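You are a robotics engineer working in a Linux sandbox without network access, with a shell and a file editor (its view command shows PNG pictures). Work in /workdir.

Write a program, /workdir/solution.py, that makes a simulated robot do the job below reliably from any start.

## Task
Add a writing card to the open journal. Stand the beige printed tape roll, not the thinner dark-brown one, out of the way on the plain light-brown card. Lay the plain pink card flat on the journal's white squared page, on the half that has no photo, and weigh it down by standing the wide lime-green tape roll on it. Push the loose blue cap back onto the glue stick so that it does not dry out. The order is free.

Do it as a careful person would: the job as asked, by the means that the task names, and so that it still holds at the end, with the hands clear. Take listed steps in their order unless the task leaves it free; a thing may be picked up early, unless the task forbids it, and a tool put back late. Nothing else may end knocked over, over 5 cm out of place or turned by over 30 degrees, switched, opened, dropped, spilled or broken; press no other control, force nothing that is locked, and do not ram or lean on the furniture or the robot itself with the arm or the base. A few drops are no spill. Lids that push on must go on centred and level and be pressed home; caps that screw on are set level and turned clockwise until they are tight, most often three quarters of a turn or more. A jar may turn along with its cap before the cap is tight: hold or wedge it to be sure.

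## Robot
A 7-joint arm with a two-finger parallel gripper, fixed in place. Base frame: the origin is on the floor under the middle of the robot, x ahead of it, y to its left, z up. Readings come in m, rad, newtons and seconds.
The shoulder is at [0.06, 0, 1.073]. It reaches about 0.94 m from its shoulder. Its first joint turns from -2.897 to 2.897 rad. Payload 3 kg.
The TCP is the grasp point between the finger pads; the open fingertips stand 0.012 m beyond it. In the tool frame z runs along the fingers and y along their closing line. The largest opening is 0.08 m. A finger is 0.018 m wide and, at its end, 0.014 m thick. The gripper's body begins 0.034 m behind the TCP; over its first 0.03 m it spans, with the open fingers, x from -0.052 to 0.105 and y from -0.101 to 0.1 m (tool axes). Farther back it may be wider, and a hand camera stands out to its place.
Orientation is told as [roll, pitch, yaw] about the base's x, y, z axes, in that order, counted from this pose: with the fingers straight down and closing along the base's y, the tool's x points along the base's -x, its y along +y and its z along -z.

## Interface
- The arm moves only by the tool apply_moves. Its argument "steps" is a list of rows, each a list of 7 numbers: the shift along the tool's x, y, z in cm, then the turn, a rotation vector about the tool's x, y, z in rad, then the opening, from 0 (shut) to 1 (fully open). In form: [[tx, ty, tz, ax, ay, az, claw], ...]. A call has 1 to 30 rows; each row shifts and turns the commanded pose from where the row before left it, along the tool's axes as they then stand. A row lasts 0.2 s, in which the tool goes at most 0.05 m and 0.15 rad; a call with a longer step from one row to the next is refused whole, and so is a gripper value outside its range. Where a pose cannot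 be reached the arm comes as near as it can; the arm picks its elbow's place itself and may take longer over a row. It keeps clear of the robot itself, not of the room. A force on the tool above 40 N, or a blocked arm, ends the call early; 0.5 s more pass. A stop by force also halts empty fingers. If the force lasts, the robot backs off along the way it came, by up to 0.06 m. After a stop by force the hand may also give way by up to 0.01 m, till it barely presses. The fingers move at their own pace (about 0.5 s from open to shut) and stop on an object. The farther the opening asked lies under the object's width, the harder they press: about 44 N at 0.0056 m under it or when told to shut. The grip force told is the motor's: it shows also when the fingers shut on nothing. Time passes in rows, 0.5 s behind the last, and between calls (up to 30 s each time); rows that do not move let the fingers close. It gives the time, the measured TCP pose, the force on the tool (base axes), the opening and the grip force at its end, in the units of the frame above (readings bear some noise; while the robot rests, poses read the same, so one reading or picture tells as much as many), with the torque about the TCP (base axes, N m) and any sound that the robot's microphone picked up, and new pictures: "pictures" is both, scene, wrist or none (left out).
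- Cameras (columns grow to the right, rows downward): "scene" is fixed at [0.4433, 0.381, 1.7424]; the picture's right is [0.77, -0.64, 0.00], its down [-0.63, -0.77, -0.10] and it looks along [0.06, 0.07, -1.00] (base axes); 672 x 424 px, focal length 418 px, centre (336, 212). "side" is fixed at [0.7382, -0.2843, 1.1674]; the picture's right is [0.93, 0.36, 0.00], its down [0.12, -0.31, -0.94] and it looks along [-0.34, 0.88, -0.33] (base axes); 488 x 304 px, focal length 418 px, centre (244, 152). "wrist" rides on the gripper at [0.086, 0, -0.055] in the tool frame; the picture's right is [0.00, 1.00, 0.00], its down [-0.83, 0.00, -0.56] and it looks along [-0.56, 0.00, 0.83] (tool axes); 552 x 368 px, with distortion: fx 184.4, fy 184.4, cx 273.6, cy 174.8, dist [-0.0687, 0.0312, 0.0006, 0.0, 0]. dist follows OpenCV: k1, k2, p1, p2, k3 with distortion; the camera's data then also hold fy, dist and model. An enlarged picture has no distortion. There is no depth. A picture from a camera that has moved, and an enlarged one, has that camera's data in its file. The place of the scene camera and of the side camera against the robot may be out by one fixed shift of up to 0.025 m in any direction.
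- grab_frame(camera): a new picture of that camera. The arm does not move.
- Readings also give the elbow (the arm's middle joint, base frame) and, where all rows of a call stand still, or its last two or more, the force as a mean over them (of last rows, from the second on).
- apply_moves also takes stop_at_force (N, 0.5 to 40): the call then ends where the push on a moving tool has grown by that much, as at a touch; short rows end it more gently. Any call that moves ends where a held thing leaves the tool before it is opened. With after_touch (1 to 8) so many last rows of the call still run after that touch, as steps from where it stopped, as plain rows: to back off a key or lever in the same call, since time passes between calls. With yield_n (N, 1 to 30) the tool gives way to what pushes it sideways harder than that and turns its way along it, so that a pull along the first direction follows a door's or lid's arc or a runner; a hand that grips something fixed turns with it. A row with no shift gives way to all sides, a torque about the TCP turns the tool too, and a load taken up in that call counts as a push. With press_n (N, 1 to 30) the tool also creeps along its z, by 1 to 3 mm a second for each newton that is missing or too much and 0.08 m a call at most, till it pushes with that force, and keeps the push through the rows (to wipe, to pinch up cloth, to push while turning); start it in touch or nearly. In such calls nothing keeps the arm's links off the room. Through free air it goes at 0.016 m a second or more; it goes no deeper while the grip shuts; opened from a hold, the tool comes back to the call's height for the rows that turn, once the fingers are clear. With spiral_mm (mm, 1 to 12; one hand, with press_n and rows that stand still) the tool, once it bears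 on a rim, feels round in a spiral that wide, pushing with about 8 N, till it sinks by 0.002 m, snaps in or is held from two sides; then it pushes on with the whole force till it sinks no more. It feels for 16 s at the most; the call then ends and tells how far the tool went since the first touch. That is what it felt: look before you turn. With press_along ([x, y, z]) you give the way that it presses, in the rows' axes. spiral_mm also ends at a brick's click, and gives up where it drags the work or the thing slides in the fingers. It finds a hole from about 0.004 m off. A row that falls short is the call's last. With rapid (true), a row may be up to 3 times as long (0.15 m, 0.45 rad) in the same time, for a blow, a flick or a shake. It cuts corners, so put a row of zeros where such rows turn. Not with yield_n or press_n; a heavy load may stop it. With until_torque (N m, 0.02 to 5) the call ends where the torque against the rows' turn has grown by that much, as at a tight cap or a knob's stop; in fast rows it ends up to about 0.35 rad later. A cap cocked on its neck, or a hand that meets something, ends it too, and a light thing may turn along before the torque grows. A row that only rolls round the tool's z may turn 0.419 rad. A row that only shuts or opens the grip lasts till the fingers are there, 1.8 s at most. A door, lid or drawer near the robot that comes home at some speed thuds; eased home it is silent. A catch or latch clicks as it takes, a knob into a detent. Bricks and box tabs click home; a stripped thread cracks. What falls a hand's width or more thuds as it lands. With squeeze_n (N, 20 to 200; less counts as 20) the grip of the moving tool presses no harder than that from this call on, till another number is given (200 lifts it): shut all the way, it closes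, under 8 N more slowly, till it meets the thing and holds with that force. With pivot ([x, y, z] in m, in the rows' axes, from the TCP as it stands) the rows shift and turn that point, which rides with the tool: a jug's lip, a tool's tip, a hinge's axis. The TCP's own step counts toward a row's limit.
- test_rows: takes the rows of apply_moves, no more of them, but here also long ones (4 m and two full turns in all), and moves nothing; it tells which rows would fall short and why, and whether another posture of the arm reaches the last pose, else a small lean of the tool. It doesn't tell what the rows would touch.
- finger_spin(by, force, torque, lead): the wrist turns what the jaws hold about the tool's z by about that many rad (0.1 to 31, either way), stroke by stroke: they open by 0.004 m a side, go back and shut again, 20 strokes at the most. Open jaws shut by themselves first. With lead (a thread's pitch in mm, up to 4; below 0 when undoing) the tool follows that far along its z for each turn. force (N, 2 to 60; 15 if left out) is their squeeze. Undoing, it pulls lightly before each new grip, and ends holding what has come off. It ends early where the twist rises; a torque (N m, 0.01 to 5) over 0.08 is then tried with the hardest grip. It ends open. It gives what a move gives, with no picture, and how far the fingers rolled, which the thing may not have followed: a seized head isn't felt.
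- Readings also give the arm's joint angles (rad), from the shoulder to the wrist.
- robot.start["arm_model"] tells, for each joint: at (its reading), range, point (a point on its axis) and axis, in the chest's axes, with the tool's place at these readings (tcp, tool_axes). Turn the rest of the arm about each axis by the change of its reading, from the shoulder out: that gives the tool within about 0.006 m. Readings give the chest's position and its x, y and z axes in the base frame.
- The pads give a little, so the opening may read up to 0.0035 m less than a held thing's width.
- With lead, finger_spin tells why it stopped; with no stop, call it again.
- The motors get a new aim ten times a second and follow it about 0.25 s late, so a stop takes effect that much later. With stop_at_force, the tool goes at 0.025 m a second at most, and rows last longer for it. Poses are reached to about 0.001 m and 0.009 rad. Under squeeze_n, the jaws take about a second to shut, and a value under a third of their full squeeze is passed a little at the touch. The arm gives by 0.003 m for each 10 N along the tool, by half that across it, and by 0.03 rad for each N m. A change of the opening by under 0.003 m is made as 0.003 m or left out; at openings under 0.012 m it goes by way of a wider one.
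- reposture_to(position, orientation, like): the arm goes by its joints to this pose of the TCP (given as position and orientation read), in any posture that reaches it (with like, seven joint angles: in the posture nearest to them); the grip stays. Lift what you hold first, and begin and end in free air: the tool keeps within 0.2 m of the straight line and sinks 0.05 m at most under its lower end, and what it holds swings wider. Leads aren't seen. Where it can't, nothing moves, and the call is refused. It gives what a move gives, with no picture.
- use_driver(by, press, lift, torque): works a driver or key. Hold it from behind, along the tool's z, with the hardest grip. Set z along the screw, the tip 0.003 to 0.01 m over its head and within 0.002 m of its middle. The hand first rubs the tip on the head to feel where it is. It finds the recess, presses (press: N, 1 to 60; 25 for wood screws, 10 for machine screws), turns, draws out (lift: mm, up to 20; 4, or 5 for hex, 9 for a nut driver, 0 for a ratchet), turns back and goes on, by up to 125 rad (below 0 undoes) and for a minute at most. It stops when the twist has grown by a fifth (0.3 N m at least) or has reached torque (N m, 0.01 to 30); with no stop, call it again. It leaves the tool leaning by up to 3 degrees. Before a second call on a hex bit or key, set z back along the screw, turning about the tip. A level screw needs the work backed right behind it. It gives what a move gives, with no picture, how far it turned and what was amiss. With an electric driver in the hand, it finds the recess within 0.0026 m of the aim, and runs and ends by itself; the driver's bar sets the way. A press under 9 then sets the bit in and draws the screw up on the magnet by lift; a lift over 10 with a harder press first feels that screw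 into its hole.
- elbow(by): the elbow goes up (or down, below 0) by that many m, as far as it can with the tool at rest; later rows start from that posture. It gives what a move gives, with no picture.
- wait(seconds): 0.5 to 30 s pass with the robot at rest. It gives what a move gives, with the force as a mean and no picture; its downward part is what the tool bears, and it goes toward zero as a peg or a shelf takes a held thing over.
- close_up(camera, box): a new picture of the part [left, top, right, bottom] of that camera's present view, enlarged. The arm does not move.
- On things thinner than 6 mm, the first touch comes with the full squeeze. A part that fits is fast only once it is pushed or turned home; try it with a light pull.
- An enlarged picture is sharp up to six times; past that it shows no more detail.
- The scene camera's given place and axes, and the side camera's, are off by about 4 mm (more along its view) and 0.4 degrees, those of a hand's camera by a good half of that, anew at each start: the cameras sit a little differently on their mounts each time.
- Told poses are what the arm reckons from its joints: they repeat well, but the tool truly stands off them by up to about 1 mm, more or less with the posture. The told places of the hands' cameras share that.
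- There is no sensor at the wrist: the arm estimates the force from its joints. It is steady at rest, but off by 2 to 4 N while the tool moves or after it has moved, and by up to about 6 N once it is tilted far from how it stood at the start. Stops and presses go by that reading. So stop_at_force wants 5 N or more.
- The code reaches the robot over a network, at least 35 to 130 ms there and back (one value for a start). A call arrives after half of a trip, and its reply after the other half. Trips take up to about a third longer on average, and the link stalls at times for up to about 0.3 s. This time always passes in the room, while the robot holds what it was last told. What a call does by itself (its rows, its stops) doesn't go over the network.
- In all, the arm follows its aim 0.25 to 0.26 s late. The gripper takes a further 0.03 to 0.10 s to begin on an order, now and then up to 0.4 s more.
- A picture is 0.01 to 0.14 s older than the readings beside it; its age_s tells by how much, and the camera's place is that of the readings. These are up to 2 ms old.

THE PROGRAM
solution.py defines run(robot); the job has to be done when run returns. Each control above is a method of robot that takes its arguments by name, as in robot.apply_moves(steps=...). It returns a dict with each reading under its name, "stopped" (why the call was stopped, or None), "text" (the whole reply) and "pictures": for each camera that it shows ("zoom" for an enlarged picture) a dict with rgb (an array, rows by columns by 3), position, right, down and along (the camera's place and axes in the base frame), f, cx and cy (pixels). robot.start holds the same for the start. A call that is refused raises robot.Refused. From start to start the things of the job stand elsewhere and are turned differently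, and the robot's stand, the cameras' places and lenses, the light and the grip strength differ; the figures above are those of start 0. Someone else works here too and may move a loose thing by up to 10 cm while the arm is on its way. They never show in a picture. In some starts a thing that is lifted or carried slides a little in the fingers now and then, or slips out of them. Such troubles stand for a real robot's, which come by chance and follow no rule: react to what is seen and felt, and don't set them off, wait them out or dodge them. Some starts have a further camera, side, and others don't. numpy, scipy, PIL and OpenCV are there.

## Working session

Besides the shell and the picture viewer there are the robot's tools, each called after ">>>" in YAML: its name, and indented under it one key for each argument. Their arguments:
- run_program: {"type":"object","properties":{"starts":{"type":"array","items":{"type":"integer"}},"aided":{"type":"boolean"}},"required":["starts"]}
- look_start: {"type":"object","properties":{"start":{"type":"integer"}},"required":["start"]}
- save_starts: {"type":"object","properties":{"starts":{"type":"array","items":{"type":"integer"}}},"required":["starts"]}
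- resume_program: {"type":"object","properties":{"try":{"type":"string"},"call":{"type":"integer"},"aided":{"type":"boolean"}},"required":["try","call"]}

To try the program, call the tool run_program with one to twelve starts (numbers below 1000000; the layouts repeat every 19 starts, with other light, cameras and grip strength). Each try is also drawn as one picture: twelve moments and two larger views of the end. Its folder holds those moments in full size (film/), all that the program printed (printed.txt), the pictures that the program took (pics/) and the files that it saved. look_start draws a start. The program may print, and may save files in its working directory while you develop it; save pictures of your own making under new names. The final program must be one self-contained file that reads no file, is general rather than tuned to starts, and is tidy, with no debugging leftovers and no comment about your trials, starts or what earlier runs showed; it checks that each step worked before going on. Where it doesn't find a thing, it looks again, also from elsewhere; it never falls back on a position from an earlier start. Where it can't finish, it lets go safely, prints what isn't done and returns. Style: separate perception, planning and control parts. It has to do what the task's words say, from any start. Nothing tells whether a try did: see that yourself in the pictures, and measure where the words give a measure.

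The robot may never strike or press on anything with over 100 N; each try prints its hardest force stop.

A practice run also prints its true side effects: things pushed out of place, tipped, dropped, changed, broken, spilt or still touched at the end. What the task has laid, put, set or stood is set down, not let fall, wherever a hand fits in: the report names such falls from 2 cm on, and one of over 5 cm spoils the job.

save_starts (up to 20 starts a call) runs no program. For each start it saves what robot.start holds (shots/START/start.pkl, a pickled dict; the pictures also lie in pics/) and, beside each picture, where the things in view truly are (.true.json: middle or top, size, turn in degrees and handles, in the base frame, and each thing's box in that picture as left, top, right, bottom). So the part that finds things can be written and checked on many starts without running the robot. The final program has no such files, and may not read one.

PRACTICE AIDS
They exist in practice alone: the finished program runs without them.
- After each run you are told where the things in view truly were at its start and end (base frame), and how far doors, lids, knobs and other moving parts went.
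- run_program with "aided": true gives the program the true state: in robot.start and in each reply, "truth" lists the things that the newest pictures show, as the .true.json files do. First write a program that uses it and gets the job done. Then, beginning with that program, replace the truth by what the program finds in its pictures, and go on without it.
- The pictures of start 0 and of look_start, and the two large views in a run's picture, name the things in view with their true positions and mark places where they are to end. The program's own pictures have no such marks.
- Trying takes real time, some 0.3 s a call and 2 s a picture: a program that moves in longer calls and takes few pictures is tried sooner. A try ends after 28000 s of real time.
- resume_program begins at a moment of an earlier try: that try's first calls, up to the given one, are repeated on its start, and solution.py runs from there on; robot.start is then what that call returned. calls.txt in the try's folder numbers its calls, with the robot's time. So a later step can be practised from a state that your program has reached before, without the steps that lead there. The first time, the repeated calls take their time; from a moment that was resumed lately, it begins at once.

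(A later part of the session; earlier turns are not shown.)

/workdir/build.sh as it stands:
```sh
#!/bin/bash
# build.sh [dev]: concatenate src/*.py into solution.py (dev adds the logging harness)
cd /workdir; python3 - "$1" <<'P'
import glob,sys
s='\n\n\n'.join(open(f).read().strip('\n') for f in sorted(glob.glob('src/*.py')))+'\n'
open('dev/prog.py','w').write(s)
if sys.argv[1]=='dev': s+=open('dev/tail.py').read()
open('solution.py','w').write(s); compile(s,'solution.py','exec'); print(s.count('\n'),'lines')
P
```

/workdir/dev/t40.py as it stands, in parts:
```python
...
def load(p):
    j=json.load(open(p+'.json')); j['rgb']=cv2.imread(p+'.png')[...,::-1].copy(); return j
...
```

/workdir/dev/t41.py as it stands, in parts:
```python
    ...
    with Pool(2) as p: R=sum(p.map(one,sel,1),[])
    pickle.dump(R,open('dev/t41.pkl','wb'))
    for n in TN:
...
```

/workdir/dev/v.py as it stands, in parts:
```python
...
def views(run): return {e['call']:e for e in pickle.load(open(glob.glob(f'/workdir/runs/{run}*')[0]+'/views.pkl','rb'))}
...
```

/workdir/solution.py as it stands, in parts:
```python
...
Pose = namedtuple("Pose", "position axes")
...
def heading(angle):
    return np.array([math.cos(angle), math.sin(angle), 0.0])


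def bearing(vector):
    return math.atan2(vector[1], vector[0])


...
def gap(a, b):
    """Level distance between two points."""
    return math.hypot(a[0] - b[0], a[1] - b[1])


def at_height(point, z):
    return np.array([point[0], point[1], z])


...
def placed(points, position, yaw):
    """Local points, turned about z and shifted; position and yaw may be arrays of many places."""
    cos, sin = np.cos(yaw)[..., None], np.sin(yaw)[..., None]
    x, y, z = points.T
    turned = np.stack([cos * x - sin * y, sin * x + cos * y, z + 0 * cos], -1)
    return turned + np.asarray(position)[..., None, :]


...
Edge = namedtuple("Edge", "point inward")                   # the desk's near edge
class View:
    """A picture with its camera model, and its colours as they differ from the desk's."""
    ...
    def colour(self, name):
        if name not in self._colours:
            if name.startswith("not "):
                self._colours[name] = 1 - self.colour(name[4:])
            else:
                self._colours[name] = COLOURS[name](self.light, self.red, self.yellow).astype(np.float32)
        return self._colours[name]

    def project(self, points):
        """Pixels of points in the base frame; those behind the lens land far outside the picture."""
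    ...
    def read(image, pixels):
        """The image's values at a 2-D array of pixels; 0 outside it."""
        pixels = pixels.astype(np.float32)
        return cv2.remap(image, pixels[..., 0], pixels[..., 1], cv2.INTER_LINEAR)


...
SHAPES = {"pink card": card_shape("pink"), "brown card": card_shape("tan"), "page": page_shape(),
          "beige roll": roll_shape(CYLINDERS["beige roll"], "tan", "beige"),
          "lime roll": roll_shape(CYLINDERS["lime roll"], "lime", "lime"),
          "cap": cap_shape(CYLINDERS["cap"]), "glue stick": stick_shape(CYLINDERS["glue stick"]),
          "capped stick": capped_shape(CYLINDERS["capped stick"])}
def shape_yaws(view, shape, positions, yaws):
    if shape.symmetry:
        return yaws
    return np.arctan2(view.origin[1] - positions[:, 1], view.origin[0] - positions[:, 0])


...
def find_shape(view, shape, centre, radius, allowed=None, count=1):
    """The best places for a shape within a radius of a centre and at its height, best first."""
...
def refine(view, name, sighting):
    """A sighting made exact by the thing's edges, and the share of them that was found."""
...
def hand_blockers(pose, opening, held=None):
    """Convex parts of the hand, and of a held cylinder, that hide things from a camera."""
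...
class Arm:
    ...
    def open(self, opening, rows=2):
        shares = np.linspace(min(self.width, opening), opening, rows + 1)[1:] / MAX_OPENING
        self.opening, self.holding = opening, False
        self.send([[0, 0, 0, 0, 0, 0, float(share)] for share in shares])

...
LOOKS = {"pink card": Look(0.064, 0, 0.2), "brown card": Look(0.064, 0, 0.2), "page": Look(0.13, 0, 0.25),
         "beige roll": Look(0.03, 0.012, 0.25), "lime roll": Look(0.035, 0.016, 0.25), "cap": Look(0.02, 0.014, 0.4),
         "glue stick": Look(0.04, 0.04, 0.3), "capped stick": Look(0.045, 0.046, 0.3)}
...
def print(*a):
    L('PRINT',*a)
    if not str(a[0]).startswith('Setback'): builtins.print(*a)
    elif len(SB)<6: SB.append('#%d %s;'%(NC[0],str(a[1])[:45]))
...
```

>>> run_program:
  starts: [1055,1034,1035,1039,1044,1048,1051,1041]
  aided: true

```text
start 1055: the program ran to its end; ended at 50 s after 33 calls; force stops 0; side effects: none; picture: runs/072_start1055/film.png
truly, at the start (base frame, m): vintage label tape roll middle [0.48, 0.678, 0.767], turned -7.0 degrees; kraft journalling card middle [0.286, 0.458, 0.75], turned 129.0 degrees; pink journalling card middle [0.415, 0.345, 0.75], turned -33.0 degrees; squared page lower half top [0.471, 0.699, 0.754], turned 2.0 degrees; wide lime tape roll middle [0.209, 0.731, 0.766], turned 157.0 degrees; glue stick middle [0.579, 0.323, 0.79], turned -175.0 degrees; pen cap middle [0.16, 0.549, 0.756], turned 2.0 degrees; black journal pen middle [0.106, 0.547, 0.755], turned 2.0 degrees; glue cap middle [0.66, 0.49, 0.764], turned 0.0 degrees; meadow sticker photo middle [0.077, 0.616, 0.751], turned 0.0 degrees
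truly, at the end (base frame, m): vintage label tape roll middle [0.48, 0.678, 0.767], turned -7.0 degrees; kraft journalling card middle [0.286, 0.458, 0.75], turned 129.0 degrees; pink journalling card middle [0.415, 0.345, 0.75], turned -33.0 degrees; squared page lower half top [0.471, 0.699, 0.754], turned 2.0 degrees; wide lime tape roll middle [0.209, 0.731, 0.766], turned 157.0 degrees; glue stick middle [0.579, 0.323, 0.79], turned -175.0 degrees; floral washi strip middle [0.08, 0.692, 0.751], turned 1.0 degrees; star washi strip middle [0.08, 0.728, 0.751], turned -1.0 degrees; sticker liner board middle [0.035, 0.68, 0.751], turned 0.0 degrees; meadow sticker photo middle [0.077, 0.616, 0.751], turned 0.0 degrees; vintage washi strip middle [-0.01, 0.692, 0.751], turned 2.0 degrees; word sticker middle [0.09, 0.774, 0.751], turned 0.0 degrees; navy washi strip middle [-0.01, 0.728, 0.751], turned 0.0 degrees; word sticker middle [0.035, 0.774, 0.751], turned 0.0 degrees; beach sticker photo middle [-0.007, 0.616, 0.751], turned 0.0 degrees; word sticker middle [-0.02, 0.774, 0.751], turned 0.0 degrees
truly, parts that move: squared page turns from 0 (shut) to 180 (open) degrees: 180 at the start, 180 to 180 on the way, 180 at the end; journal front cover turns from 0 (shut) to 180 (open) degrees: 180 at the start, 180 to 180 on the way, 180 at the end; checked page turns from 0 (shut) to 180 (open) degrees: -0 at the start, -0 to -0 on the way, -0 at the end; tea-stained page turns from 0 (shut) to 180 (open) degrees: -0 at the start, -0 to -0 on the way, -0 at the end; blue page turns from 0 (shut) to 180 (open) degrees: -0 at the start, -0 to -0 on the way, -0 at the end; wallet flap turns from 179 (shut) to 0 (open) degrees: -0 at the start, -0 to -0 on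 the way, -0 at the end; bead page marker turns from -100 (shut) to 100 (open) degrees: 0.4 at the start, 0.4 to 0.4 on the way, 0.4 at the end; bead page marker turns from -100 (shut) to 100 (open) degrees: 0.4 at the start, 0.4 to 0.4 on the way, 0.4 at the end
6 7

start 1034: the program ran to its end; ended at 41 s after 38 calls; force stops 0; side effects: none; picture: runs/072_start1034/film.png
truly, at the start (base frame, m): vintage label tape roll middle [0.645, -0.479, 0.767], turned -175.0 degrees; kraft journalling card middle [0.431, -0.295, 0.75], turned -37.0 degrees; pink journalling card middle [0.348, -0.492, 0.75], turned 73.0 degrees; squared page lower half top [0.649, -0.471, 0.754], turned -88.0 degrees; wide lime tape roll middle [0.681, -0.209, 0.766], turned 67.0 degrees; glue stick middle [0.253, -0.621, 0.79], turned -94.0 degrees; pen cap middle [0.499, -0.16, 0.756], turned -88.0 degrees; black journal pen middle [0.497, -0.106, 0.755], turned -88.0 degrees; meadow sticker photo middle [0.566, -0.077, 0.751], turned -90.0 degrees; floral washi strip middle [0.642, -0.08, 0.751], turned -89.0 degrees; beach sticker photo middle [0.566, 0.007, 0.751], turned -90.0 degrees; sticker liner board middle [0.63, -0.035, 0.751], turned -90.0 degrees; star washi strip middle [0.678, -0.08, 0.751], turned -91.0 degrees; vintage washi strip middle [0.642, 0.01, 0.751], turned -88.0 degrees; word sticker middle [0.724, -0.09, 0.751], turned -90.0 degrees; long ochre card middle [0.757, -0.255, 0.75], turned -72.0 degrees
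truly, at the end (base frame, m): vintage label tape roll middle [0.645, -0.479, 0.767], turned -175.0 degrees; kraft journalling card middle [0.431, -0.295, 0.75], turned -37.0 degrees; pink journalling card middle [0.348, -0.492, 0.75], turned 73.0 degrees; squared page lower half top [0.649, -0.471, 0.754], turned -88.0 degrees; wide lime tape roll middle [0.681, -0.209, 0.766], turned 67.0 degrees; glue stick middle [0.253, -0.621, 0.79], turned -94.0 degrees; leaf-print paper label middle [0.901, -0.045, 0.785], turned 101.0 degrees; dotted paper label middle [0.87, -0.06, 0.782], turned 120.0 degrees; striped paper label middle [0.846, -0.078, 0.784], turned 138.0 degrees; striped paper label middle [0.934, -0.047, 0.783], turned 81.0 degrees; leaf-print paper label middle [0.888, -0.09, 0.774], turned -164.0 degrees; framed paper label middle [0.928, -0.077, 0.775], turned -10.0 degrees; dotted paper label middle [0.927, -0.083, 0.774], turned -178.0 degrees; framed paper label middle [0.896, -0.106, 0.775], turned 10.0 degrees; leaf-print paper label middle [0.827, -0.106, 0.784], turned 158.0 degrees; dotted paper label middle [0.966, -0.058, 0.783], turned 61.0 degrees
truly, parts that move: bead page marker turns from -100 (shut) to 100 (open) degrees: 0.4 at the start, 0.4 to 0.4 on the way, 0.4 at the end; bead page marker turns from -100 (shut) to 100 (open) degrees: 0.4 at the start, 0.4 to 0.4 on the way, 0.4 at the end; squared page turns from 0 (shut) to 180 (open) degrees: 180 at the start, 180 to 180 on the way, 180 at the end; journal front cover turns from 0 (shut) to 180 (open) degrees: 180 at the start, 180 to 180 on the way, 180 at the end; checked page turns from 0 (shut) to 180 (open) degrees: -0 at the start, -0 to -0 on the way, -0 at the end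; tea-stained page turns from 0 (shut) to 180 (open) degrees: -0 at the start, -0 to -0 on the way, -0 at the end; blue page turns from 0 (shut) to 180 (open) degrees: -0 at the start, -0 to -0 on the way, -0 at the end; wallet flap turns from 179 (shut) to 0 (open) degrees: -0 at the start, -0 to -0 on the way, -0 at the end
8 7

start 1035: the program ran to its end; ended at 52 s after 43 calls; force stops 0; side effects: none; picture: runs/072_start1035/film.png
truly, at the start (base frame, m): vintage label tape roll middle [0.597, 0.552, 0.767], turned 152.0 degrees; kraft journalling card middle [0.228, 0.458, 0.75], turned -107.0 degrees; pink journalling card middle [0.327, 0.315, 0.75], turned 86.0 degrees; squared page lower half top [0.58, 0.551, 0.754], turned -43.0 degrees; wide lime tape roll middle [0.417, 0.758, 0.766], turned 112.0 degrees; glue stick middle [0.637, -0.063, 0.79], turned -111.0 degrees; glue cap middle [0.566, 0.269, 0.764], turned -45.0 degrees; double-sided tape roll middle [0.761, 0.212, 0.754], turned -138.0 degrees; small kraft tape roll middle [0.731, 0.345, 0.756], turned -123.0 degrees; playground photo middle [0.791, 0.286, 0.751], its own corners [[0.728, 0.261, 0.751], [0.791, 0.218, 0.751], [0.854, 0.31, 0.751], [0.791, 0.353, 0.751]], 100% lying open; botanical book page middle [0.803, 0.269, 0.75], its own corners [[0.714, 0.233, 0.75], [0.822, 0.175, 0.75], [0.893, 0.305, 0.75], [0.785, 0.364, 0.75]], 100% lying open; bead page marker middle [0.587, 0.464, 0.755], turned to 0.4 degrees (shut -100.0, open 100.0)
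truly, at the end (base frame, m): vintage label tape roll middle [0.597, 0.552, 0.767], turned 152.0 degrees; kraft journalling card middle [0.228, 0.458, 0.75], turned -107.0 degrees; pink journalling card middle [0.327, 0.315, 0.75], turned 86.0 degrees; squared page lower half top [0.58, 0.551, 0.754], turned -43.0 degrees; wide lime tape roll middle [0.417, 0.758, 0.766], turned 112.0 degrees; glue stick middle [0.637, -0.063, 0.79], turned -111.0 degrees; black journal pen middle [0.214, 0.701, 0.755], turned -43.0 degrees; pen cap middle [0.254, 0.664, 0.756], turned -43.0 degrees; meadow sticker photo middle [0.242, 0.77, 0.751], turned -45.0 degrees; beach sticker photo middle [0.183, 0.83, 0.751], turned -45.0 degrees
truly, parts that move: bead page marker turns from -100 (shut) to 100 (open) degrees: 0.4 at the start, 0.4 to 0.4 on the way, 0.4 at the end; bead page marker turns from -100 (shut) to 100 (open) degrees: 0.4 at the start, 0.4 to 0.4 on the way, 0.4 at the end; bead page marker turns from -100 (shut) to 100 (open) degrees: 0.4 at the start, 0.4 to 0.4 on the way, 0.4 at the end; squared page turns from 0 (shut) to 180 (open) degrees: 180 at the start, 180 to 180 on the way, 180 at the end; journal front cover turns from 0 (shut) to 180 (open) degrees: 180 at the start, 180 to 180 on the way, 180 at the end; checked page turns from 0 (shut) to 180 (open) degrees: -0 at the start, -0 to -0 on the way, -0 at the end; tea-stained page turns from 0 (shut) to 180 (open) degrees: -0 at the start, -0 to -0 on the way, -0 at the end; blue page turns from 0 (shut) to 180 (open) degrees: -0 at the start, -0 to -0 on the way, -0 at the end
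9 7

start 1039: the program ran to its end; ended at 47 s after 39 calls; force stops 0; side effects: none; picture: runs/072_start1039/film.png
truly, at the start (base frame, m): vintage label tape roll middle [0.689, -0.349, 0.767], turned 79.0 degrees; kraft journalling card middle [0.44, -0.197, 0.75], turned 116.0 degrees; pink journalling card middle [0.314, -0.337, 0.75], turned 58.0 degrees; squared page lower half top [0.699, -0.371, 0.754], turned -88.0 degrees; wide lime tape roll middle [0.731, -0.109, 0.766], turned 67.0 degrees; glue stick middle [0.404, -0.423, 0.79], turned 107.0 degrees
truly, at the end (base frame, m): vintage label tape roll middle [0.689, -0.349, 0.767], turned 79.0 degrees; kraft journalling card middle [0.44, -0.197, 0.75], turned 116.0 degrees; pink journalling card middle [0.314, -0.337, 0.75], turned 58.0 degrees; squared page lower half top [0.699, -0.371, 0.754], turned -88.0 degrees; wide lime tape roll middle [0.731, -0.109, 0.766], turned 67.0 degrees; glue stick middle [0.404, -0.423, 0.79], turned 107.0 degrees; cream journalling card middle [0.69, 0.215, 0.75], turned -86.0 degrees; beach sticker photo middle [0.616, 0.107, 0.751], turned -90.0 degrees; vintage washi strip middle [0.692, 0.11, 0.751], turned -88.0 degrees; navy washi strip middle [0.728, 0.11, 0.751], turned -90.0 degrees; face-down snow photo middle [0.805, 0.195, 0.75], turned -5.0 degrees; sticker liner board middle [0.68, 0.065, 0.751], turned -90.0 degrees; meadow sticker photo middle [0.616, 0.023, 0.751], turned -90.0 degrees; black journal pen middle [0.547, -0.006, 0.755], turned -88.0 degrees; word sticker middle [0.774, 0.12, 0.751], turned -90.0 degrees
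truly, parts that move: bead page marker turns from -100 (shut) to 100 (open) degrees: 0.4 at the start, 0.4 to 0.4 on the way, 0.4 at the end; bead page marker turns from -100 (shut) to 100 (open) degrees: 0.4 at the start, 0.4 to 0.4 on the way, 0.4 at the end; squared page turns from 0 (shut) to 180 (open) degrees: 180 at the start, 180 to 180 on the way, 180 at the end; journal front cover turns from 0 (shut) to 180 (open) degrees: 180 at the start, 180 to 180 on the way, 180 at the end; checked page turns from 0 (shut) to 180 (open) degrees: -0 at the start, -0 to -0 on the way, -0 at the end; tea-stained page turns from 0 (shut) to 180 (open) degrees: -0 at the start, -0 to -0 on the way, -0 at the end; blue page turns from 0 (shut) to 180 (open) degrees: -0 at the start, -0 to -0 on the way, -0 at the end; wallet flap turns from 179 (shut) to 0 (open) degrees: -0 at the start, -0 to -0 on the way, -0 at the end
10 7

start 1044: the program ran to its end; ended at 50 s after 50 calls; force stops 0; side effects: none; picture: runs/072_start1044/film.png
truly, at the start (base frame, m): vintage label tape roll middle [0.398, 0.695, 0.767], turned -103.0 degrees; kraft journalling card middle [0.282, 0.497, 0.75], turned -90.0 degrees; pink journalling card middle [0.407, 0.449, 0.75], turned 159.0 degrees; squared page lower half top [0.421, 0.699, 0.754], turned 2.0 degrees; wide lime tape roll middle [0.159, 0.731, 0.766], turned 157.0 degrees; glue stick middle [0.758, 0.347, 0.79], turned 161.0 degrees; pen cap middle [0.11, 0.549, 0.756], turned 2.0 degrees; black journal pen middle [0.056, 0.547, 0.755], turned 2.0 degrees
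truly, at the end (base frame, m): vintage label tape roll middle [0.398, 0.695, 0.767], turned -103.0 degrees; kraft journalling card middle [0.282, 0.497, 0.75], turned -90.0 degrees; pink journalling card middle [0.407, 0.449, 0.75], turned 159.0 degrees; squared page lower half top [0.421, 0.699, 0.754], turned 2.0 degrees; wide lime tape roll middle [0.159, 0.731, 0.766], turned 157.0 degrees; glue stick middle [0.758, 0.347, 0.79], turned 161.0 degrees; cream journalling card middle [-0.165, 0.69, 0.75], turned 4.0 degrees
truly, parts that move: bead page marker turns from -100 (shut) to 100 (open) degrees: 0.4 at the start, 0.4 to 0.4 on the way, 0.4 at the end; bead page marker turns from -100 (shut) to 100 (open) degrees: 0.4 at the start, 0.4 to 0.4 on the way, 0.4 at the end; squared page turns from 0 (shut) to 180 (open) degrees: 180 at the start, 180 to 180 on the way, 180 at the end; journal front cover turns from 0 (shut) to 180 (open) degrees: 180 at the start, 180 to 180 on the way, 180 at the end; checked page turns from 0 (shut) to 180 (open) degrees: -0 at the start, -0 to -0 on the way, -0 at the end; tea-stained page turns from 0 (shut) to 180 (open) degrees: -0 at the start, -0 to -0 on the way, -0 at the end; blue page turns from 0 (shut) to 180 (open) degrees: -0 at the start, -0 to -0 on the way, -0 at the end; wallet flap turns from 179 (shut) to 0 (open) degrees: -0 at the start, -0 to -0 on the way, -0 at the end
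11 7

start 1048: the program ran to its end; ended at 50 s after 43 calls; force stops 0; side effects: none; picture: runs/072_start1048/film.png
truly, at the start (base frame, m): vintage label tape roll middle [0.631, 0.505, 0.767], turned -54.0 degrees; kraft journalling card middle [0.302, 0.394, 0.75], turned 59.0 degrees; pink journalling card middle [0.405, 0.268, 0.75], turned 140.0 degrees; squared page lower half top [0.651, 0.48, 0.754], turned -43.0 degrees; wide lime tape roll middle [0.488, 0.687, 0.766], turned 112.0 degrees; glue stick middle [0.774, -0.098, 0.79], turned 30.0 degrees; pen cap middle [0.324, 0.594, 0.756], turned -43.0 degrees; black journal pen middle [0.285, 0.63, 0.755], turned -43.0 degrees
truly, at the end (base frame, m): vintage label tape roll middle [0.631, 0.505, 0.767], turned -54.0 degrees; kraft journalling card middle [0.302, 0.394, 0.75], turned 59.0 degrees; pink journalling card middle [0.405, 0.268, 0.75], turned 140.0 degrees; squared page lower half top [0.651, 0.48, 0.754], turned -43.0 degrees; wide lime tape roll middle [0.488, 0.687, 0.766], turned 112.0 degrees; glue stick middle [0.774, -0.098, 0.79], turned 30.0 degrees; black journal pen middle [0.285, 0.63, 0.755], turned -43.0 degrees; pen cap middle [0.324, 0.594, 0.756], turned -43.0 degrees; beach sticker photo middle [0.254, 0.759, 0.751], turned -45.0 degrees
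truly, parts that move: squared page turns from 0 (shut) to 180 (open) degrees: 180 at the start, 180 to 180 on the way, 180 at the end; journal front cover turns from 0 (shut) to 180 (open) degrees: 180 at the start, 180 to 180 on the way, 180 at the end; checked page turns from 0 (shut) to 180 (open) degrees: -0 at the start, -0 to -0 on the way, -0 at the end; tea-stained page turns from 0 (shut) to 180 (open) degrees: -0 at the start, -0 to -0 on the way, -0 at the end; blue page turns from 0 (shut) to 180 (open) degrees: -0 at the start, -0 to -0 on the way, -0 at the end; wallet flap turns from 179 (shut) to 0 (open) degrees: -0 at the start, -0 to -0 on the way, -0 at the end; bead page marker turns from -100 (shut) to 100 (open) degrees: 0.4 at the start, 0.4 to 0.4 on the way, 0.4 at the end; bead page marker turns from -100 (shut) to 100 (open) degrees: 0.4 at the start, 0.4 to 0.4 on the way, 0.4 at the end
7 7

start 1051: the program ran to its end; ended at 40 s after 45 calls; force stops 0; side effects: none; picture: runs/072_start1051/film.png
truly, at the start (base frame, m): vintage label tape roll middle [0.671, -0.399, 0.767], turned -7.0 degrees; kraft journalling card middle [0.431, -0.242, 0.75], turned 106.0 degrees; pink journalling card middle [0.32, -0.307, 0.75], turned 177.0 degrees; squared page lower half top [0.649, -0.421, 0.754], turned -88.0 degrees; wide lime tape roll middle [0.681, -0.159, 0.766], turned 67.0 degrees; glue stick middle [0.296, -0.636, 0.79], turned -10.0 degrees; pen cap middle [0.499, -0.11, 0.756], turned -88.0 degrees; black journal pen middle [0.497, -0.056, 0.755], turned -88.0 degrees; bead page marker middle [0.592, -0.471, 0.755], turned to 0.4 degrees (shut -100.0, open 100.0)
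truly, at the end (base frame, m): vintage label tape roll middle [0.671, -0.399, 0.767], turned -7.0 degrees; kraft journalling card middle [0.431, -0.242, 0.75], turned 106.0 degrees; pink journalling card middle [0.32, -0.307, 0.75], turned 177.0 degrees; squared page lower half top [0.649, -0.421, 0.754], turned -88.0 degrees; wide lime tape roll middle [0.681, -0.159, 0.766], turned 67.0 degrees; glue stick middle [0.296, -0.636, 0.79], turned -10.0 degrees; beach sticker photo middle [0.566, 0.057, 0.751], turned -90.0 degrees; meadow sticker photo middle [0.566, -0.027, 0.751], turned -90.0 degrees; sticker liner board middle [0.63, 0.015, 0.751], turned -90.0 degrees; black journal pen middle [0.497, -0.056, 0.755], turned -88.0 degrees; vintage washi strip middle [0.642, 0.06, 0.751], turned -88.0 degrees; floral washi strip middle [0.642, -0.03, 0.751], turned -89.0 degrees; navy washi strip middle [0.678, 0.06, 0.751], turned -90.0 degrees; cream journalling card middle [0.64, 0.165, 0.75], turned -86.0 degrees; star washi strip middle [0.678, -0.03, 0.751], turned -91.0 degrees; pen cap middle [0.499, -0.11, 0.756], turned -88.0 degrees
truly, parts that move: bead page marker turns from -100 (shut) to 100 (open) degrees: 0.4 at the start, 0.4 to 0.4 on the way, 0.4 at the end; bead page marker turns from -100 (shut) to 100 (open) degrees: 0.4 at the start, 0.4 to 0.4 on the way, 0.4 at the end; bead page marker turns from -100 (shut) to 100 (open) degrees: 0.4 at the start, 0.4 to 0.4 on the way, 0.4 at the end; squared page turns from 0 (shut) to 180 (open) degrees: 180 at the start, 180 to 180 on the way, 180 at the end; journal front cover turns from 0 (shut) to 180 (open) degrees: 180 at the start, 180 to 180 on the way, 180 at the end; checked page turns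 from 0 (shut) to 180 (open) degrees: -0 at the start, -0 to -0 on the way, -0 at the end; tea-stained page turns from 0 (shut) to 180 (open) degrees: -0 at the start, -0 to -0 on the way, -0 at the end; blue page turns from 0 (shut) to 180 (open) degrees: -0 at the start, -0 to -0 on the way, -0 at the end
9 7

start 1041: the program ran to its end; ended at 53 s after 56 calls; force stops 0; side effects: none; picture: runs/072_start1041/film.png
truly, at the start (base frame, m): vintage label tape roll middle [0.347, 0.706, 0.767], turned 72.0 degrees; kraft journalling card middle [0.216, 0.392, 0.75], turned 165.0 degrees; pink journalling card middle [0.338, 0.32, 0.75], turned 124.0 degrees; squared page lower half top [0.371, 0.699, 0.754], turned 2.0 degrees; wide lime tape roll middle [0.109, 0.731, 0.766], turned 157.0 degrees; glue stick middle [0.508, 0.406, 0.79], turned -173.0 degrees; glue cap middle [0.56, 0.49, 0.764], turned 0.0 degrees; bead page marker middle [0.421, 0.642, 0.755], turned to 0.4 degrees (shut -100.0, open 100.0); bead page marker middle [0.437, 0.643, 0.755], turned to 0.4 degrees (shut -100.0, open 100.0)
truly, at the end (base frame, m): vintage label tape roll middle [0.347, 0.706, 0.767], turned 72.0 degrees; kraft journalling card middle [0.216, 0.392, 0.75], turned 165.0 degrees; pink journalling card middle [0.338, 0.32, 0.75], turned 124.0 degrees; squared page lower half top [0.371, 0.699, 0.754], turned 2.0 degrees; wide lime tape roll middle [0.109, 0.731, 0.766], turned 157.0 degrees; glue stick middle [0.508, 0.406, 0.79], turned -173.0 degrees
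truly, parts that move: bead page marker turns from -100 (shut) to 100 (open) degrees: 0.4 at the start, 0.4 to 0.4 on the way, 0.4 at the end; bead page marker turns from -100 (shut) to 100 (open) degrees: 0.4 at the start, 0.4 to 0.4 on the way, 0.4 at the end; squared page turns from 0 (shut) to 180 (open) degrees: 180 at the start, 180 to 180 on the way, 180 at the end; journal front cover turns from 0 (shut) to 180 (open) degrees: 180 at the start, 180 to 180 on the way, 180 at the end; checked page turns from 0 (shut) to 180 (open) degrees: -0 at the start, -0 to -0 on the way, -0 at the end; tea-stained page turns from 0 (shut) to 180 (open) degrees: -0 at the start, -0 to -0 on the way, -0 at the end; blue page turns from 0 (shut) to 180 (open) degrees: -0 at the start, -0 to -0 on the way, -0 at the end; wallet flap turns from 179 (shut) to 0 (open) degrees: -0 at the start, -0 to -0 on the way, -0 at the end
13 7
```

```bash
cd /workdir && ./build.sh && cat > dev/t43.py <<'E'
"""false sightings in close views"""
import sys,glob,pickle,numpy as np,os
sys.path.insert(0,'/workdir')
import cv2; cv2.setNumThreads(1)
from solution import *
from multiprocessing import Pool
def one(f):
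    D=pickle.load(open(f,'rb')); edge=Edge(*D['edge']); out=[]
    ok=lambda p:((p-edge.point)@edge.inward>-0.04)&(np.linalg.norm((p-[0.06,0,0])[...,:2],axis=-1)<0.93)
    T=dict(D['T']); T['capped stick']=T['glue stick']
    if '1055' in f: T['brown card']=np.array([0.286,0.458,0.75])
    for i,v in enumerate(D['views']):
        pose=Pose(*v['pose']); view=View(v['pic'],np.zeros(3),hand_blockers(pose,v['width']))
        for n in T:
            for r in find_shape(view,SHAPES[n],at_height(v['near'],0.75),0.035 if v['radius']<0.15 else 0.13,ok):
                if gap(r.position,T[n])<(0.1 if 'card' in n or n=='page' else 0.04) or r.score<0.12: continue
                away=heading(bearing(r.position-view.origin))
                sh=max(refine(view,n,r._replace(position=r.position+d*away))[1] for d in (0,-0.005,0.005))
                out.append((f,i,n,r.score,sh,(r.position-edge.point)@edge.inward,r.position,gap(r.position,v['near'])))
    return out
if __name__=='__main__':
    with Pool(2) as p: R=sum(p.map(one,sorted(glob.glob('runs/072*/neg.pkl')),1),[])
    pickle.dump(R,open('dev/t43.pkl','wb'))
    for n in LOOKS:
        a=sorted([r for r in R if r[2]==n],key=lambda r:-r[3]*r[4])
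        acc=[r for r in a if r[3]>LOOKS[n].sure and r[4]>0.3]
        print(n,len(a),'accepted',len(acc),'near',sum(r[7]<0.03 for r in acc))
        for r in acc[:7]: print('    ',r[0][14:18],r[1],'score %.2f share %.2f inside %.3f off %.2f'%(r[3],r[4],r[5],r[7]),r[6][:2].round(3))
E
time python3 dev/t43.py
```

```text
1916 lines
pink card 27 accepted 0 near 0
brown card 64 accepted 44 near 11
     1051 1 score 0.40 share 0.70 inside -0.044 off 0.04 [ 0.143 -0.755]
     1051 5 score 0.34 share 0.76 inside -0.024 off 0.10 [ 0.163 -0.775]
     1041 1 score 0.42 share 0.53 inside -0.035 off 0.06 [0.603 0.205]
     1055 1 score 0.36 share 0.59 inside -0.043 off 0.07 [0.693 0.211]
     1051 3 score 0.36 share 0.59 inside -0.022 off 0.06 [ 0.16 -0.61]
     1039 1 score 0.31 share 0.64 inside -0.039 off 0.09 [ 0.204 -0.479]
     1055 3 score 0.33 share 0.59 inside 0.449 off 0.11 [0.578 0.699]
page 69 accepted 12 near 6
     1055 7 score 0.30 share 0.68 inside 0.488 off 0.03 [0.073 0.721]
     1034 11 score 0.32 share 0.48 inside 0.418 off 0.02 [ 0.626 -0.078]
     1044 19 score 0.33 share 0.45 inside 0.430 off 0.04 [0.028 0.69 ]
     1035 15 score 0.35 share 0.41 inside 0.446 off 0.04 [0.296 0.825]
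     1035 14 score 0.30 share 0.44 inside 0.434 off 0.03 [0.287 0.817]
     1044 18 score 0.34 share 0.36 inside 0.417 off 0.03 [0.024 0.677]
     1048 9 score 0.31 share 0.39 inside 0.430 off 0.10 [0.355 0.741]
beige roll 30 accepted 7 near 2
     1051 0 score 0.30 share 0.56 inside -0.020 off 0.03 [ 0.165 -0.74 ]
     1035 0 score 0.26 share 0.50 inside -0.033 off 0.02 [ 0.593 -0.172]
     1044 7 score 0.25 share 0.49 inside -0.040 off 0.08 [0.579 0.22 ]
     1055 1 score 0.30 share 0.38 inside -0.036 off 0.08 [0.547 0.213]
     1035 1 score 0.26 share 0.43 inside -0.030 off 0.01 [ 0.603 -0.179]
     1035 3 score 0.28 share 0.39 inside -0.028 off 0.12 [0.343 0.094]
     1039 1 score 0.25 share 0.38 inside -0.038 off 0.08 [ 0.211 -0.319]
lime roll 0 accepted 0 near 0
cap 38 accepted 0 near 0
glue stick 23 accepted 3 near 2
     1039 11 score 0.32 share 0.73 inside 0.588 off 0.02 [ 0.842 -0.206]
     1035 5 score 0.32 share 0.70 inside 0.517 off 0.10 [0.855 0.349]
     1039 10 score 0.32 share 0.48 inside 0.590 off 0.02 [ 0.843 -0.206]
capped stick 14 accepted 4 near 0
     1039 11 score 0.91 share 0.57 inside 0.541 off 0.06 [ 0.794 -0.203]
     1034 9 score 0.74 share 0.57 inside 0.521 off 0.07 [ 0.72  -0.318]
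     1044 17 score 0.72 share 0.57 inside 0.524 off 0.07 [0.252 0.784]
     1039 10 score 0.56 share 0.61 inside 0.582 off 0.04 [ 0.836 -0.191]
real	1m28.794s
user	2m49.570s
sys	0m0.581s
```

```bash
cd /workdir && python3 - <<'E'
import pickle,numpy as np,cv2,sys
from solution import *
R=pickle.load(open('dev/t43.pkl','rb')); P=pickle.load(open('dev/t41.pkl','rb'))
for n in LOOKS:
    a=[r for r in R if r[2]==n and r[4]>0.3]
    print(n,'false: floor max',max([round(r[3],2) for r in a if r[5]<0.0] or [0]),'desk top',sorted([(round(float(r[3]),2),round(r[4],2)) for r in a if r[5]>=0.0])[::-1][:6])
    t=sorted([(round(float(r[4]),2),round(r[5],2),r[0][5:8]+'/'+r[0].split('start')[1][:-10],r[1],round(r[7],3)) for r in P if r[2]==n and not r[3] and r[6]<0.008 and r[5]<=0.7])
    print('    true with share<=0.7:',len(t),t[:7])
ims=[]
for n,k in (('brown card',1),('page',2),('beige roll',1),('glue stick',2),('capped stick',2)):
    for r in sorted([r for r in R if r[2]==n and r[4]>0.3],key=lambda r:-r[3]*r[4])[:k]:
        v=pickle.load(open(r[0],'rb'))['views'][r[1]]; im=v['pic']['rgb'][...,::-1].copy(); u=View(v['pic']).project(r[6][None])[0]
        cv2.circle(im,tuple(int(x) for x in u),8,(0,0,255),2); im=cv2.resize(im,(330,220)); cv2.putText(im,n,(5,18),0,0.6,(0,255,255),2); ims.append(im)
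cv2.imwrite('dev/neg.png',np.vstack([np.hstack(ims[:4]),np.hstack(ims[4:8])]))
E
```

```text
pink card false: floor max 0.18 desk top [(0.17, 0.42), (0.16, 0.51), (0.16, 0.43), (0.15, 0.61), (0.15, 0.46), (0.15, 0.44)]
    true with share<=0.7: 260 [(0.43, 0.65, '016/3', 163, 0.06), (0.46, 0.63, '026/201', 133, 0.08), (0.53, 0.58, '027/209', 134, 0.08), (0.53, 0.59, '039/314', 137, 0.08), (0.53, 0.61, '068/419', 210, 0.08), (0.53, 0.61, '068/441', 190, 0.08), (0.53, 0.62, '066/1026', 189, 0.08)]
brown card false: floor max 0.42 desk top [(0.37, 0.52), (0.33, 0.59), (0.32, 0.57), (0.32, 0.51), (0.32, 0.5), (0.31, 0.47)]
    true with share<=0.7: 13 [(0.94, 0.5, '034/227', 10, 0.08), (0.98, 0.5, '035/218', 10, 0.08), (0.98, 0.56, '064/309', 10, 0.08), (0.99, 0.5, '064/303', 10, 0.08), (1.0, 0.5, '022/107', 10, 0.08), (1.0, 0.5, '034/228', 10, 0.08), (1.0, 0.5, '040/318', 10, 0.08)]
page false: floor max 0 desk top [(0.35, 0.41), (0.34, 0.36), (0.33, 0.45), (0.32, 0.48), (0.31, 0.39), (0.31, 0.35)]
    true with share<=0.7: 121 [(0.37, 0.5, '026/202', 195, 0.055), (0.37, 0.61, '027/213', 186, 0.055), (0.38, 0.53, '068/427', 309, 0.055), (0.38, 0.56, '038/306', 183, 0.055), (0.38, 0.57, '039/317', 190, 0.055), (0.38, 0.6, '027/215', 191, 0.055), (0.38, 0.6, '066/420', 240, 0.055)]
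beige roll false: floor max 0.3 desk top [(0.24, 0.41), (0.15, 0.49)]
    true with share<=0.7: 128 [(0.04, 0.59, '016/3', 54, 0.08), (0.09, 0.55, '016/3', 41, 0.08), (0.12, 0.54, '070/421', 113, 0.08), (0.25, 0.53, '068/427', 28, 0.08), (0.27, 0.66, '016/3', 67, 0.08), (0.27, 0.66, '027/213', 46, 0.08), (0.28, 0.4, '070/421', 127, 0.08)]
lime roll false: floor max 0 desk top []
    true with share<=0.7: 232 [(0.02, 0.68, '027/217', 191, 0.08), (0.03, 0.64, '066/1026', 76, 0.08), (0.03, 0.69, '033/225', 128, 0.08), (0.04, 0.67, '022/107', 134, 0.08), (0.04, 0.67, '068/422', 320, 0.055), (0.06, 0.67, '034/210', 152, 0.08), (0.39, 0.31, '070/1039', 215, 0.08)]
cap false: floor max 0 desk top [(0.23, 0.64), (0.22, 0.59), (0.2, 0.53), (0.2, 0.36), (0.19, 0.68), (0.19, 0.41)]
    true with share<=0.7: 32 [(0.34, 0.54, '037/230', 90, 0.055), (0.38, 0.54, '037/230', 51, 0.055), (0.39, 0.68, '030/220', 35, 0.055), (0.57, 0.69, '038/306', 161, 0.055), (0.6, 0.65, '021/7', 19, 0.08), (0.62, 0.6, '021/7', 162, 0.08), (0.65, 0.47, '027/219', 18, 0.08)]
glue stick false: floor max 0 desk top [(0.32, 0.73), (0.32, 0.7), (0.32, 0.48), (0.24, 0.68), (0.21, 0.77), (0.2, 0.57)]
    true with share<=0.7: 3 [(0.45, 0.65, '037/231', 73, 0.055), (0.73, 0.63, '041/9', 90, 0.055), (0.9, 0.66, '041/9', 64, 0.055)]
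capped stick false: floor max 0 desk top [(0.91, 0.57), (0.74, 0.57), (0.72, 0.57), (0.56, 0.61), (0.2, 0.52), (0.16, 0.57)]
    true with share<=0.7: 0 []
```

View /workdir/dev/neg.png

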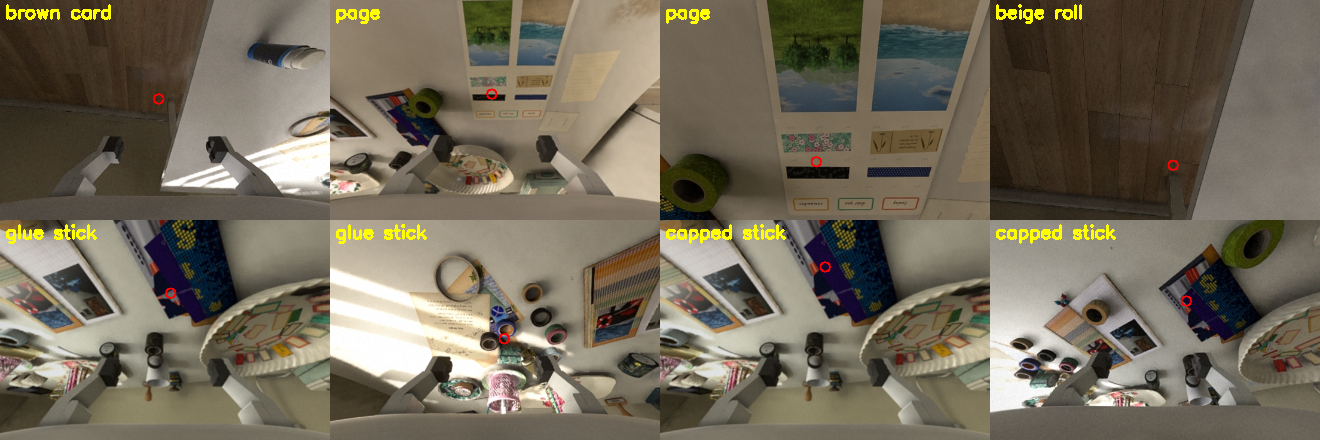

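```bash
cd /workdir && python3 - <<'E'
import pickle,numpy as np,collections
P=pickle.load(open('dev/t41.pkl','rb'))
by=collections.defaultdict(list)
for r in P: by[r[0]].append(r)
out=collections.defaultdict(list)
for f,rs in by.items():
    V={v['call']:v for v in pickle.load(open(f,'rb'))}
    first=set()
    for r in rs:
        v=V[r[1]]
        if r[6]<0.008 and not r[3] and 0.03<v['radius'] and v['radius']!=0.11:
            t=v['truth'].get({'cap':'glue cap'}.get(r[2],''),{})
            out[r[2],r[2] not in first].append((round(float(r[4]),2),round(r[5],2),f[5:8]+'/'+f.split('start')[1][:-10],r[1])); first.add(r[2])
for k in sorted(out):
    a=sorted(out[k]); print(k,len(a),'med',a[len(a)//2][0],'minshare',min(x[1] for x in a),a[:5])
E
```

```text
('beige roll', False) 248 med 0.58 minshare 0.51 [(0.31, 0.7, '022/100', 57), (0.31, 0.78, '022/100', 187), (0.34, 0.61, '038/306', 43), (0.34, 0.7, '027/213', 182), (0.34, 0.8, '068/422', 314)]
('beige roll', True) 75 med 0.8 minshare 0.47 [(0.25, 0.53, '068/427', 28), (0.25, 0.87, '065/313', 14), (0.32, 0.95, '026/207', 15), (0.38, 0.69, '065/310', 14), (0.39, 0.91, '027/217', 16)]
('brown card', False) 68 med 1.0 minshare 1.0 [(1.0, 1.0, '015/0', 50), (1.0, 1.0, '016/3', 34), (1.0, 1.0, '016/3', 47), (1.0, 1.0, '016/3', 60), (1.0, 1.0, '021/7', 36)]
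('brown card', True) 80 med 1.0 minshare 0.5 [(0.94, 0.5, '034/227', 10), (0.98, 0.5, '035/218', 10), (0.98, 0.56, '064/309', 10), (0.99, 0.5, '064/303', 10), (1.0, 0.5, '022/107', 10)]
('cap', False) 125 med 0.75 minshare 0.54 [(0.34, 0.54, '037/230', 90), (0.38, 0.54, '037/230', 51), (0.44, 0.89, '035/218', 49), (0.49, 0.86, '035/218', 56), (0.5, 0.79, '037/229', 62)]
('cap', True) 80 med 0.77 minshare 0.31 [(0.6, 0.65, '021/7', 19), (0.65, 0.47, '027/219', 18), (0.65, 0.81, '070/1038', 38), (0.67, 0.53, '047/6', 18), (0.68, 0.6, '068/441', 36)]
('capped stick', False) 80 med 0.99 minshare 0.76 [(0.71, 0.76, '021/7', 200), (0.76, 0.86, '027/219', 196), (0.78, 0.8, '027/219', 181), (0.78, 0.85, '027/219', 212), (0.82, 0.85, '027/213', 191)]
('capped stick', True) 65 med 0.99 minshare 0.73 [(0.69, 0.73, '021/7', 188), (0.77, 0.84, '027/219', 169), (0.79, 0.84, '027/213', 180), (0.85, 0.8, '027/214', 174), (0.86, 0.84, '026/201', 163)]
('glue stick', False) 210 med 0.84 minshare 0.77 [(0.31, 0.85, '035/218', 58), (0.31, 0.88, '035/218', 51), (0.32, 0.88, '035/218', 54), (0.49, 0.87, '037/230', 37), (0.5, 0.85, '066/420', 207)]
('glue stick', True) 80 med 0.87 minshare 0.71 [(0.32, 0.75, '021/7', 22), (0.46, 0.85, '026/201', 20), (0.48, 0.92, '022/108', 30), (0.49, 0.9, '026/205', 22), (0.53, 0.89, '058/401', 22)]
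('lime roll', False) 243 med 0.86 minshare 0.39 [(0.04, 0.67, '068/422', 320), (0.06, 0.67, '034/210', 152), (0.08, 0.77, '033/226', 159), (0.51, 0.39, '040/318', 148), (0.52, 0.48, '040/318', 152)]
('lime roll', True) 75 med 0.81 minshare 0.42 [(0.52, 0.79, '015/0', 31), (0.53, 0.74, '033/223', 18), (0.55, 0.68, '022/103', 16), (0.56, 0.77, '026/204', 16), (0.58, 0.69, '026/201', 16)]
('page', False) 54 med 0.67 minshare 0.55 [(0.5, 0.82, '027/217', 14), (0.53, 0.65, '022/108', 16), (0.61, 0.68, '027/217', 119), (0.62, 0.63, '022/108', 72), (0.62, 0.69, '027/209', 67)]
('page', True) 80 med 0.52 minshare 0.48 [(0.45, 0.81, '027/217', 12), (0.46, 0.8, '041/9', 12), (0.46, 0.82, '026/200', 12), (0.47, 0.49, '068/427', 19), (0.47, 0.77, '068/441', 18)]
('pink card', False) 352 med 1.0 minshare 0.5 [(0.81, 0.5, '034/227', 22), (0.82, 0.68, '015/0', 96), (0.96, 0.5, '064/303', 35), (0.97, 0.5, '026/202', 24), (0.97, 0.5, '030/220', 18)]
('pink card', True) 80 med 1.0 minshare 0.5 [(0.82, 0.5, '034/227', 2), (0.9, 0.5, '064/303', 2), (0.96, 0.5, '026/202', 2), (0.96, 0.5, '070/1039', 2), (0.98, 0.5, '027/203', 2)]
```

```bash
cd /workdir && cat > dev/t44.py <<'E'
import pickle,numpy as np,cv2,glob
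from solution import *
def parts(view,n,pos,yaw=0):
    sh=SHAPES[n]; y=shape_yaws(view,sh,pos[None],np.array([yaw])); o=[]
    for c,pts,pw in sh.parts:
        px=view.project(placed(pts,pos[None],y)); cl=view.read(view.clear,px)
        o.append('%s %.2f'%(c[:6],(view.read(view.colour(c),px)*cl+0.3*(1-cl)).mean()))
    return ' | '.join(o)
ims=[]
def add(v,view,n,p,t):
    im=v['pic']['rgb'][...,::-1].copy(); u=view.project(p[None])[0]
    cv2.circle(im,tuple(int(x) for x in u),5,(0,0,255),2); im=cv2.resize(im,(300,200)); cv2.putText(im,t,(5,18),0,0.6,(0,255,255),2); ims.append(im)
for d,c,n in (('021*start7',22,'glue stick'),('035*start218',58,'glue stick'),('026*start201',20,'glue stick'),('022*start108',30,'glue stick'),('068*start427',28,'beige roll'),('065*start313',14,'beige roll'),('026*start207',15,'beige roll'),('022*start100',57,'beige roll')):
    v=[v for v in pickle.load(open(glob.glob(f'runs/{d}/views.pkl')[0],'rb')) if v['call']==c][0]
    pose=Pose(*v['pose']); view=View(v['pic'],pose.axes@v['error'],hand_blockers(pose,v['width']))
    t=np.array(v['truth'][{'glue stick':'glue stick','beige roll':'vintage label tape roll'}[n]]['centre'])
    r=find_shape(view,SHAPES[n],at_height(t,0.75 if n=='glue stick' else t[2]-0.0125),0.02)[0]
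    print(d,n,round(r.score,2),parts(view,n,r.position)); add(v,view,n,r.position,d)
cv2.imwrite('dev/neg.png',np.vstack([np.hstack(ims[:4]),np.hstack(ims[4:8])]))
R=pickle.load(open('dev/t43.pkl','rb'))
for n in ('glue stick','capped stick','beige roll'):
    for r in sorted([r for r in R if r[2]==n and r[4]>0.3],key=lambda r:-r[3])[:4]:
        v=pickle.load(open(r[0],'rb'))['views'][r[1]]; pose=Pose(*v['pose']); view=View(v['pic'],np.zeros(3),hand_blockers(pose,v['width']))
        print('FALSE',n,round(r[3],2),parts(view,n,r[6]))
E
PYTHONPATH=. python3 dev/t44.py
```

```text
Traceback (most recent call last):
  File "/workdir/dev/t44.py", line 1, in <module>
    import pickle,numpy as np,cv2,glob
ModuleNotFoundError: No module named 'cv2'
```

View /workdir/dev/neg.png

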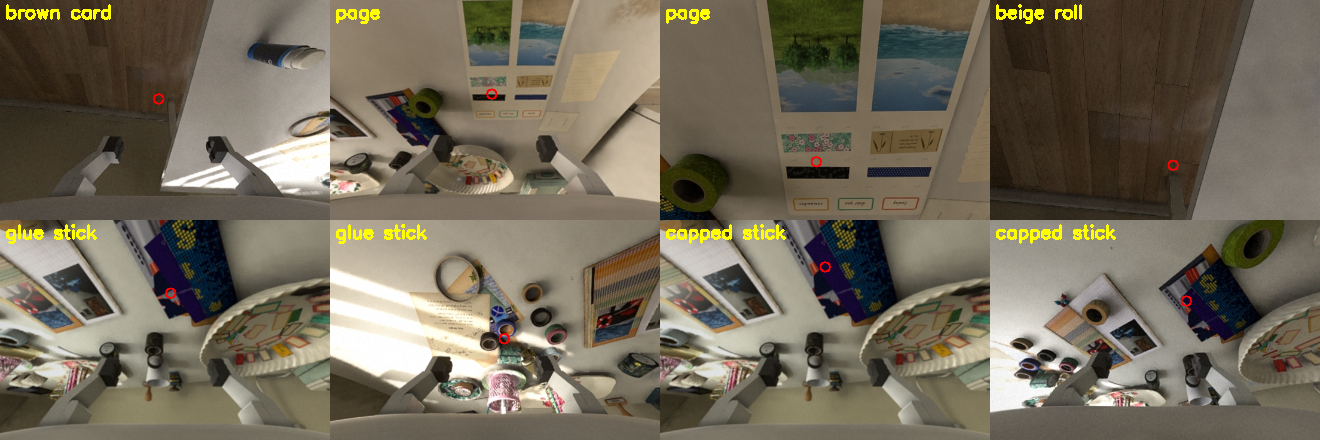

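```bash
cd /workdir && python3 - < dev/t44.py
```

```text
021*start7 glue stick 0.32 bluish 0.66 | bluish 0.37 | grey 0.97 | desk 1.00 | not bl 1.00 | desk 0.77 | desk 1.00 | desk 1.00 | desk 1.00
035*start218 glue stick 0.31 bluish 1.00 | bluish 0.80 | grey 0.68 | desk 1.00 | not bl 0.75 | desk 0.80 | desk 1.00 | desk 1.00 | desk 0.75
026*start201 glue stick 0.46 bluish 0.86 | bluish 0.49 | grey 0.92 | desk 1.00 | not bl 1.00 | desk 0.88 | desk 1.00 | desk 1.00 | desk 1.00
022*start108 glue stick 0.48 bluish 0.90 | bluish 0.64 | grey 0.74 | desk 1.00 | not bl 1.00 | desk 0.94 | desk 1.00 | desk 1.00 | desk 1.00
068*start427 beige roll 0.25 tan 0.99 | hole 0.30 | beige 0.95 | not ta 1.00 | not ta 1.00 | not ta 1.00 | not ta 1.00
065*start313 beige roll 0.25 tan 1.00 | hole 0.30 | beige 0.99 | not ta 1.00 | not ta 1.00 | not ta 1.00 | not ta 1.00
026*start207 beige roll 0.32 tan 1.00 | hole 0.39 | beige 0.75 | not ta 1.00 | not ta 1.00 | not ta 1.00 | not ta 0.88
022*start100 beige roll 0.31 tan 1.00 | hole 1.00 | beige 1.00 | not ta 0.03 | not ta 0.00 | not ta 0.00 | not ta 0.00
FALSE glue stick 0.32 bluish 1.00 | bluish 0.91 | grey 0.58 | desk 1.00 | not bl 1.00 | desk 0.00 | desk 1.00 | desk 0.62 | desk 0.12
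FALSE glue stick 0.32 bluish 1.00 | bluish 0.95 | grey 0.55 | desk 1.00 | not bl 1.00 | desk 0.00 | desk 1.00 | desk 0.63 | desk 0.12
FALSE glue stick 0.32 bluish 0.63 | bluish 0.85 | grey 0.89 | desk 0.86 | not bl 1.00 | desk 0.03 | desk 0.48 | desk 0.60 | desk 0.30
FALSE glue stick 0.24 bluish 1.00 | bluish 0.72 | grey 0.50 | desk 1.00 | not bl 1.00 | desk 0.00 | desk 0.86 | desk 0.63 | desk 0.25
FALSE capped stick 0.91 bluish 1.00 | bluish 1.00 | not bl 1.00 | not bl 1.00 | not bl 0.90 | not bl 0.79 | not bl 1.00 | not bl 1.00
FALSE capped stick 0.74 bluish 0.81 | bluish 0.94 | not bl 1.00 | not bl 1.00 | not bl 1.00 | not bl 0.96 | not bl 1.00 | not bl 1.00
FALSE capped stick 0.72 bluish 1.00 | bluish 0.97 | not bl 1.00 | not bl 0.95 | not bl 0.70 | not bl 0.96 | not bl 1.00 | not bl 0.88
FALSE capped stick 0.56 bluish 1.00 | bluish 0.85 | not bl 1.00 | not bl 0.92 | not bl 0.99 | not bl 1.00 | not bl 0.69 | not bl 1.00
FALSE beige roll 0.3 tan 0.81 | hole 0.72 | beige 1.00 | not ta 0.15 | not ta 0.43 | not ta 0.32 | not ta 0.26
FALSE beige roll 0.3 tan 0.85 | hole 0.76 | beige 1.00 | not ta 0.04 | not ta 0.43 | not ta 0.04 | not ta 0.62
FALSE beige roll 0.28 tan 0.83 | hole 0.60 | beige 1.00 | not ta 0.30 | not ta 0.52 | not ta 0.44 | not ta 0.31
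FALSE beige roll 0.26 tan 0.79 | hole 0.79 | beige 1.00 | not ta 0.28 | not ta 0.36 | not ta 0.07 | not ta 0.06
```

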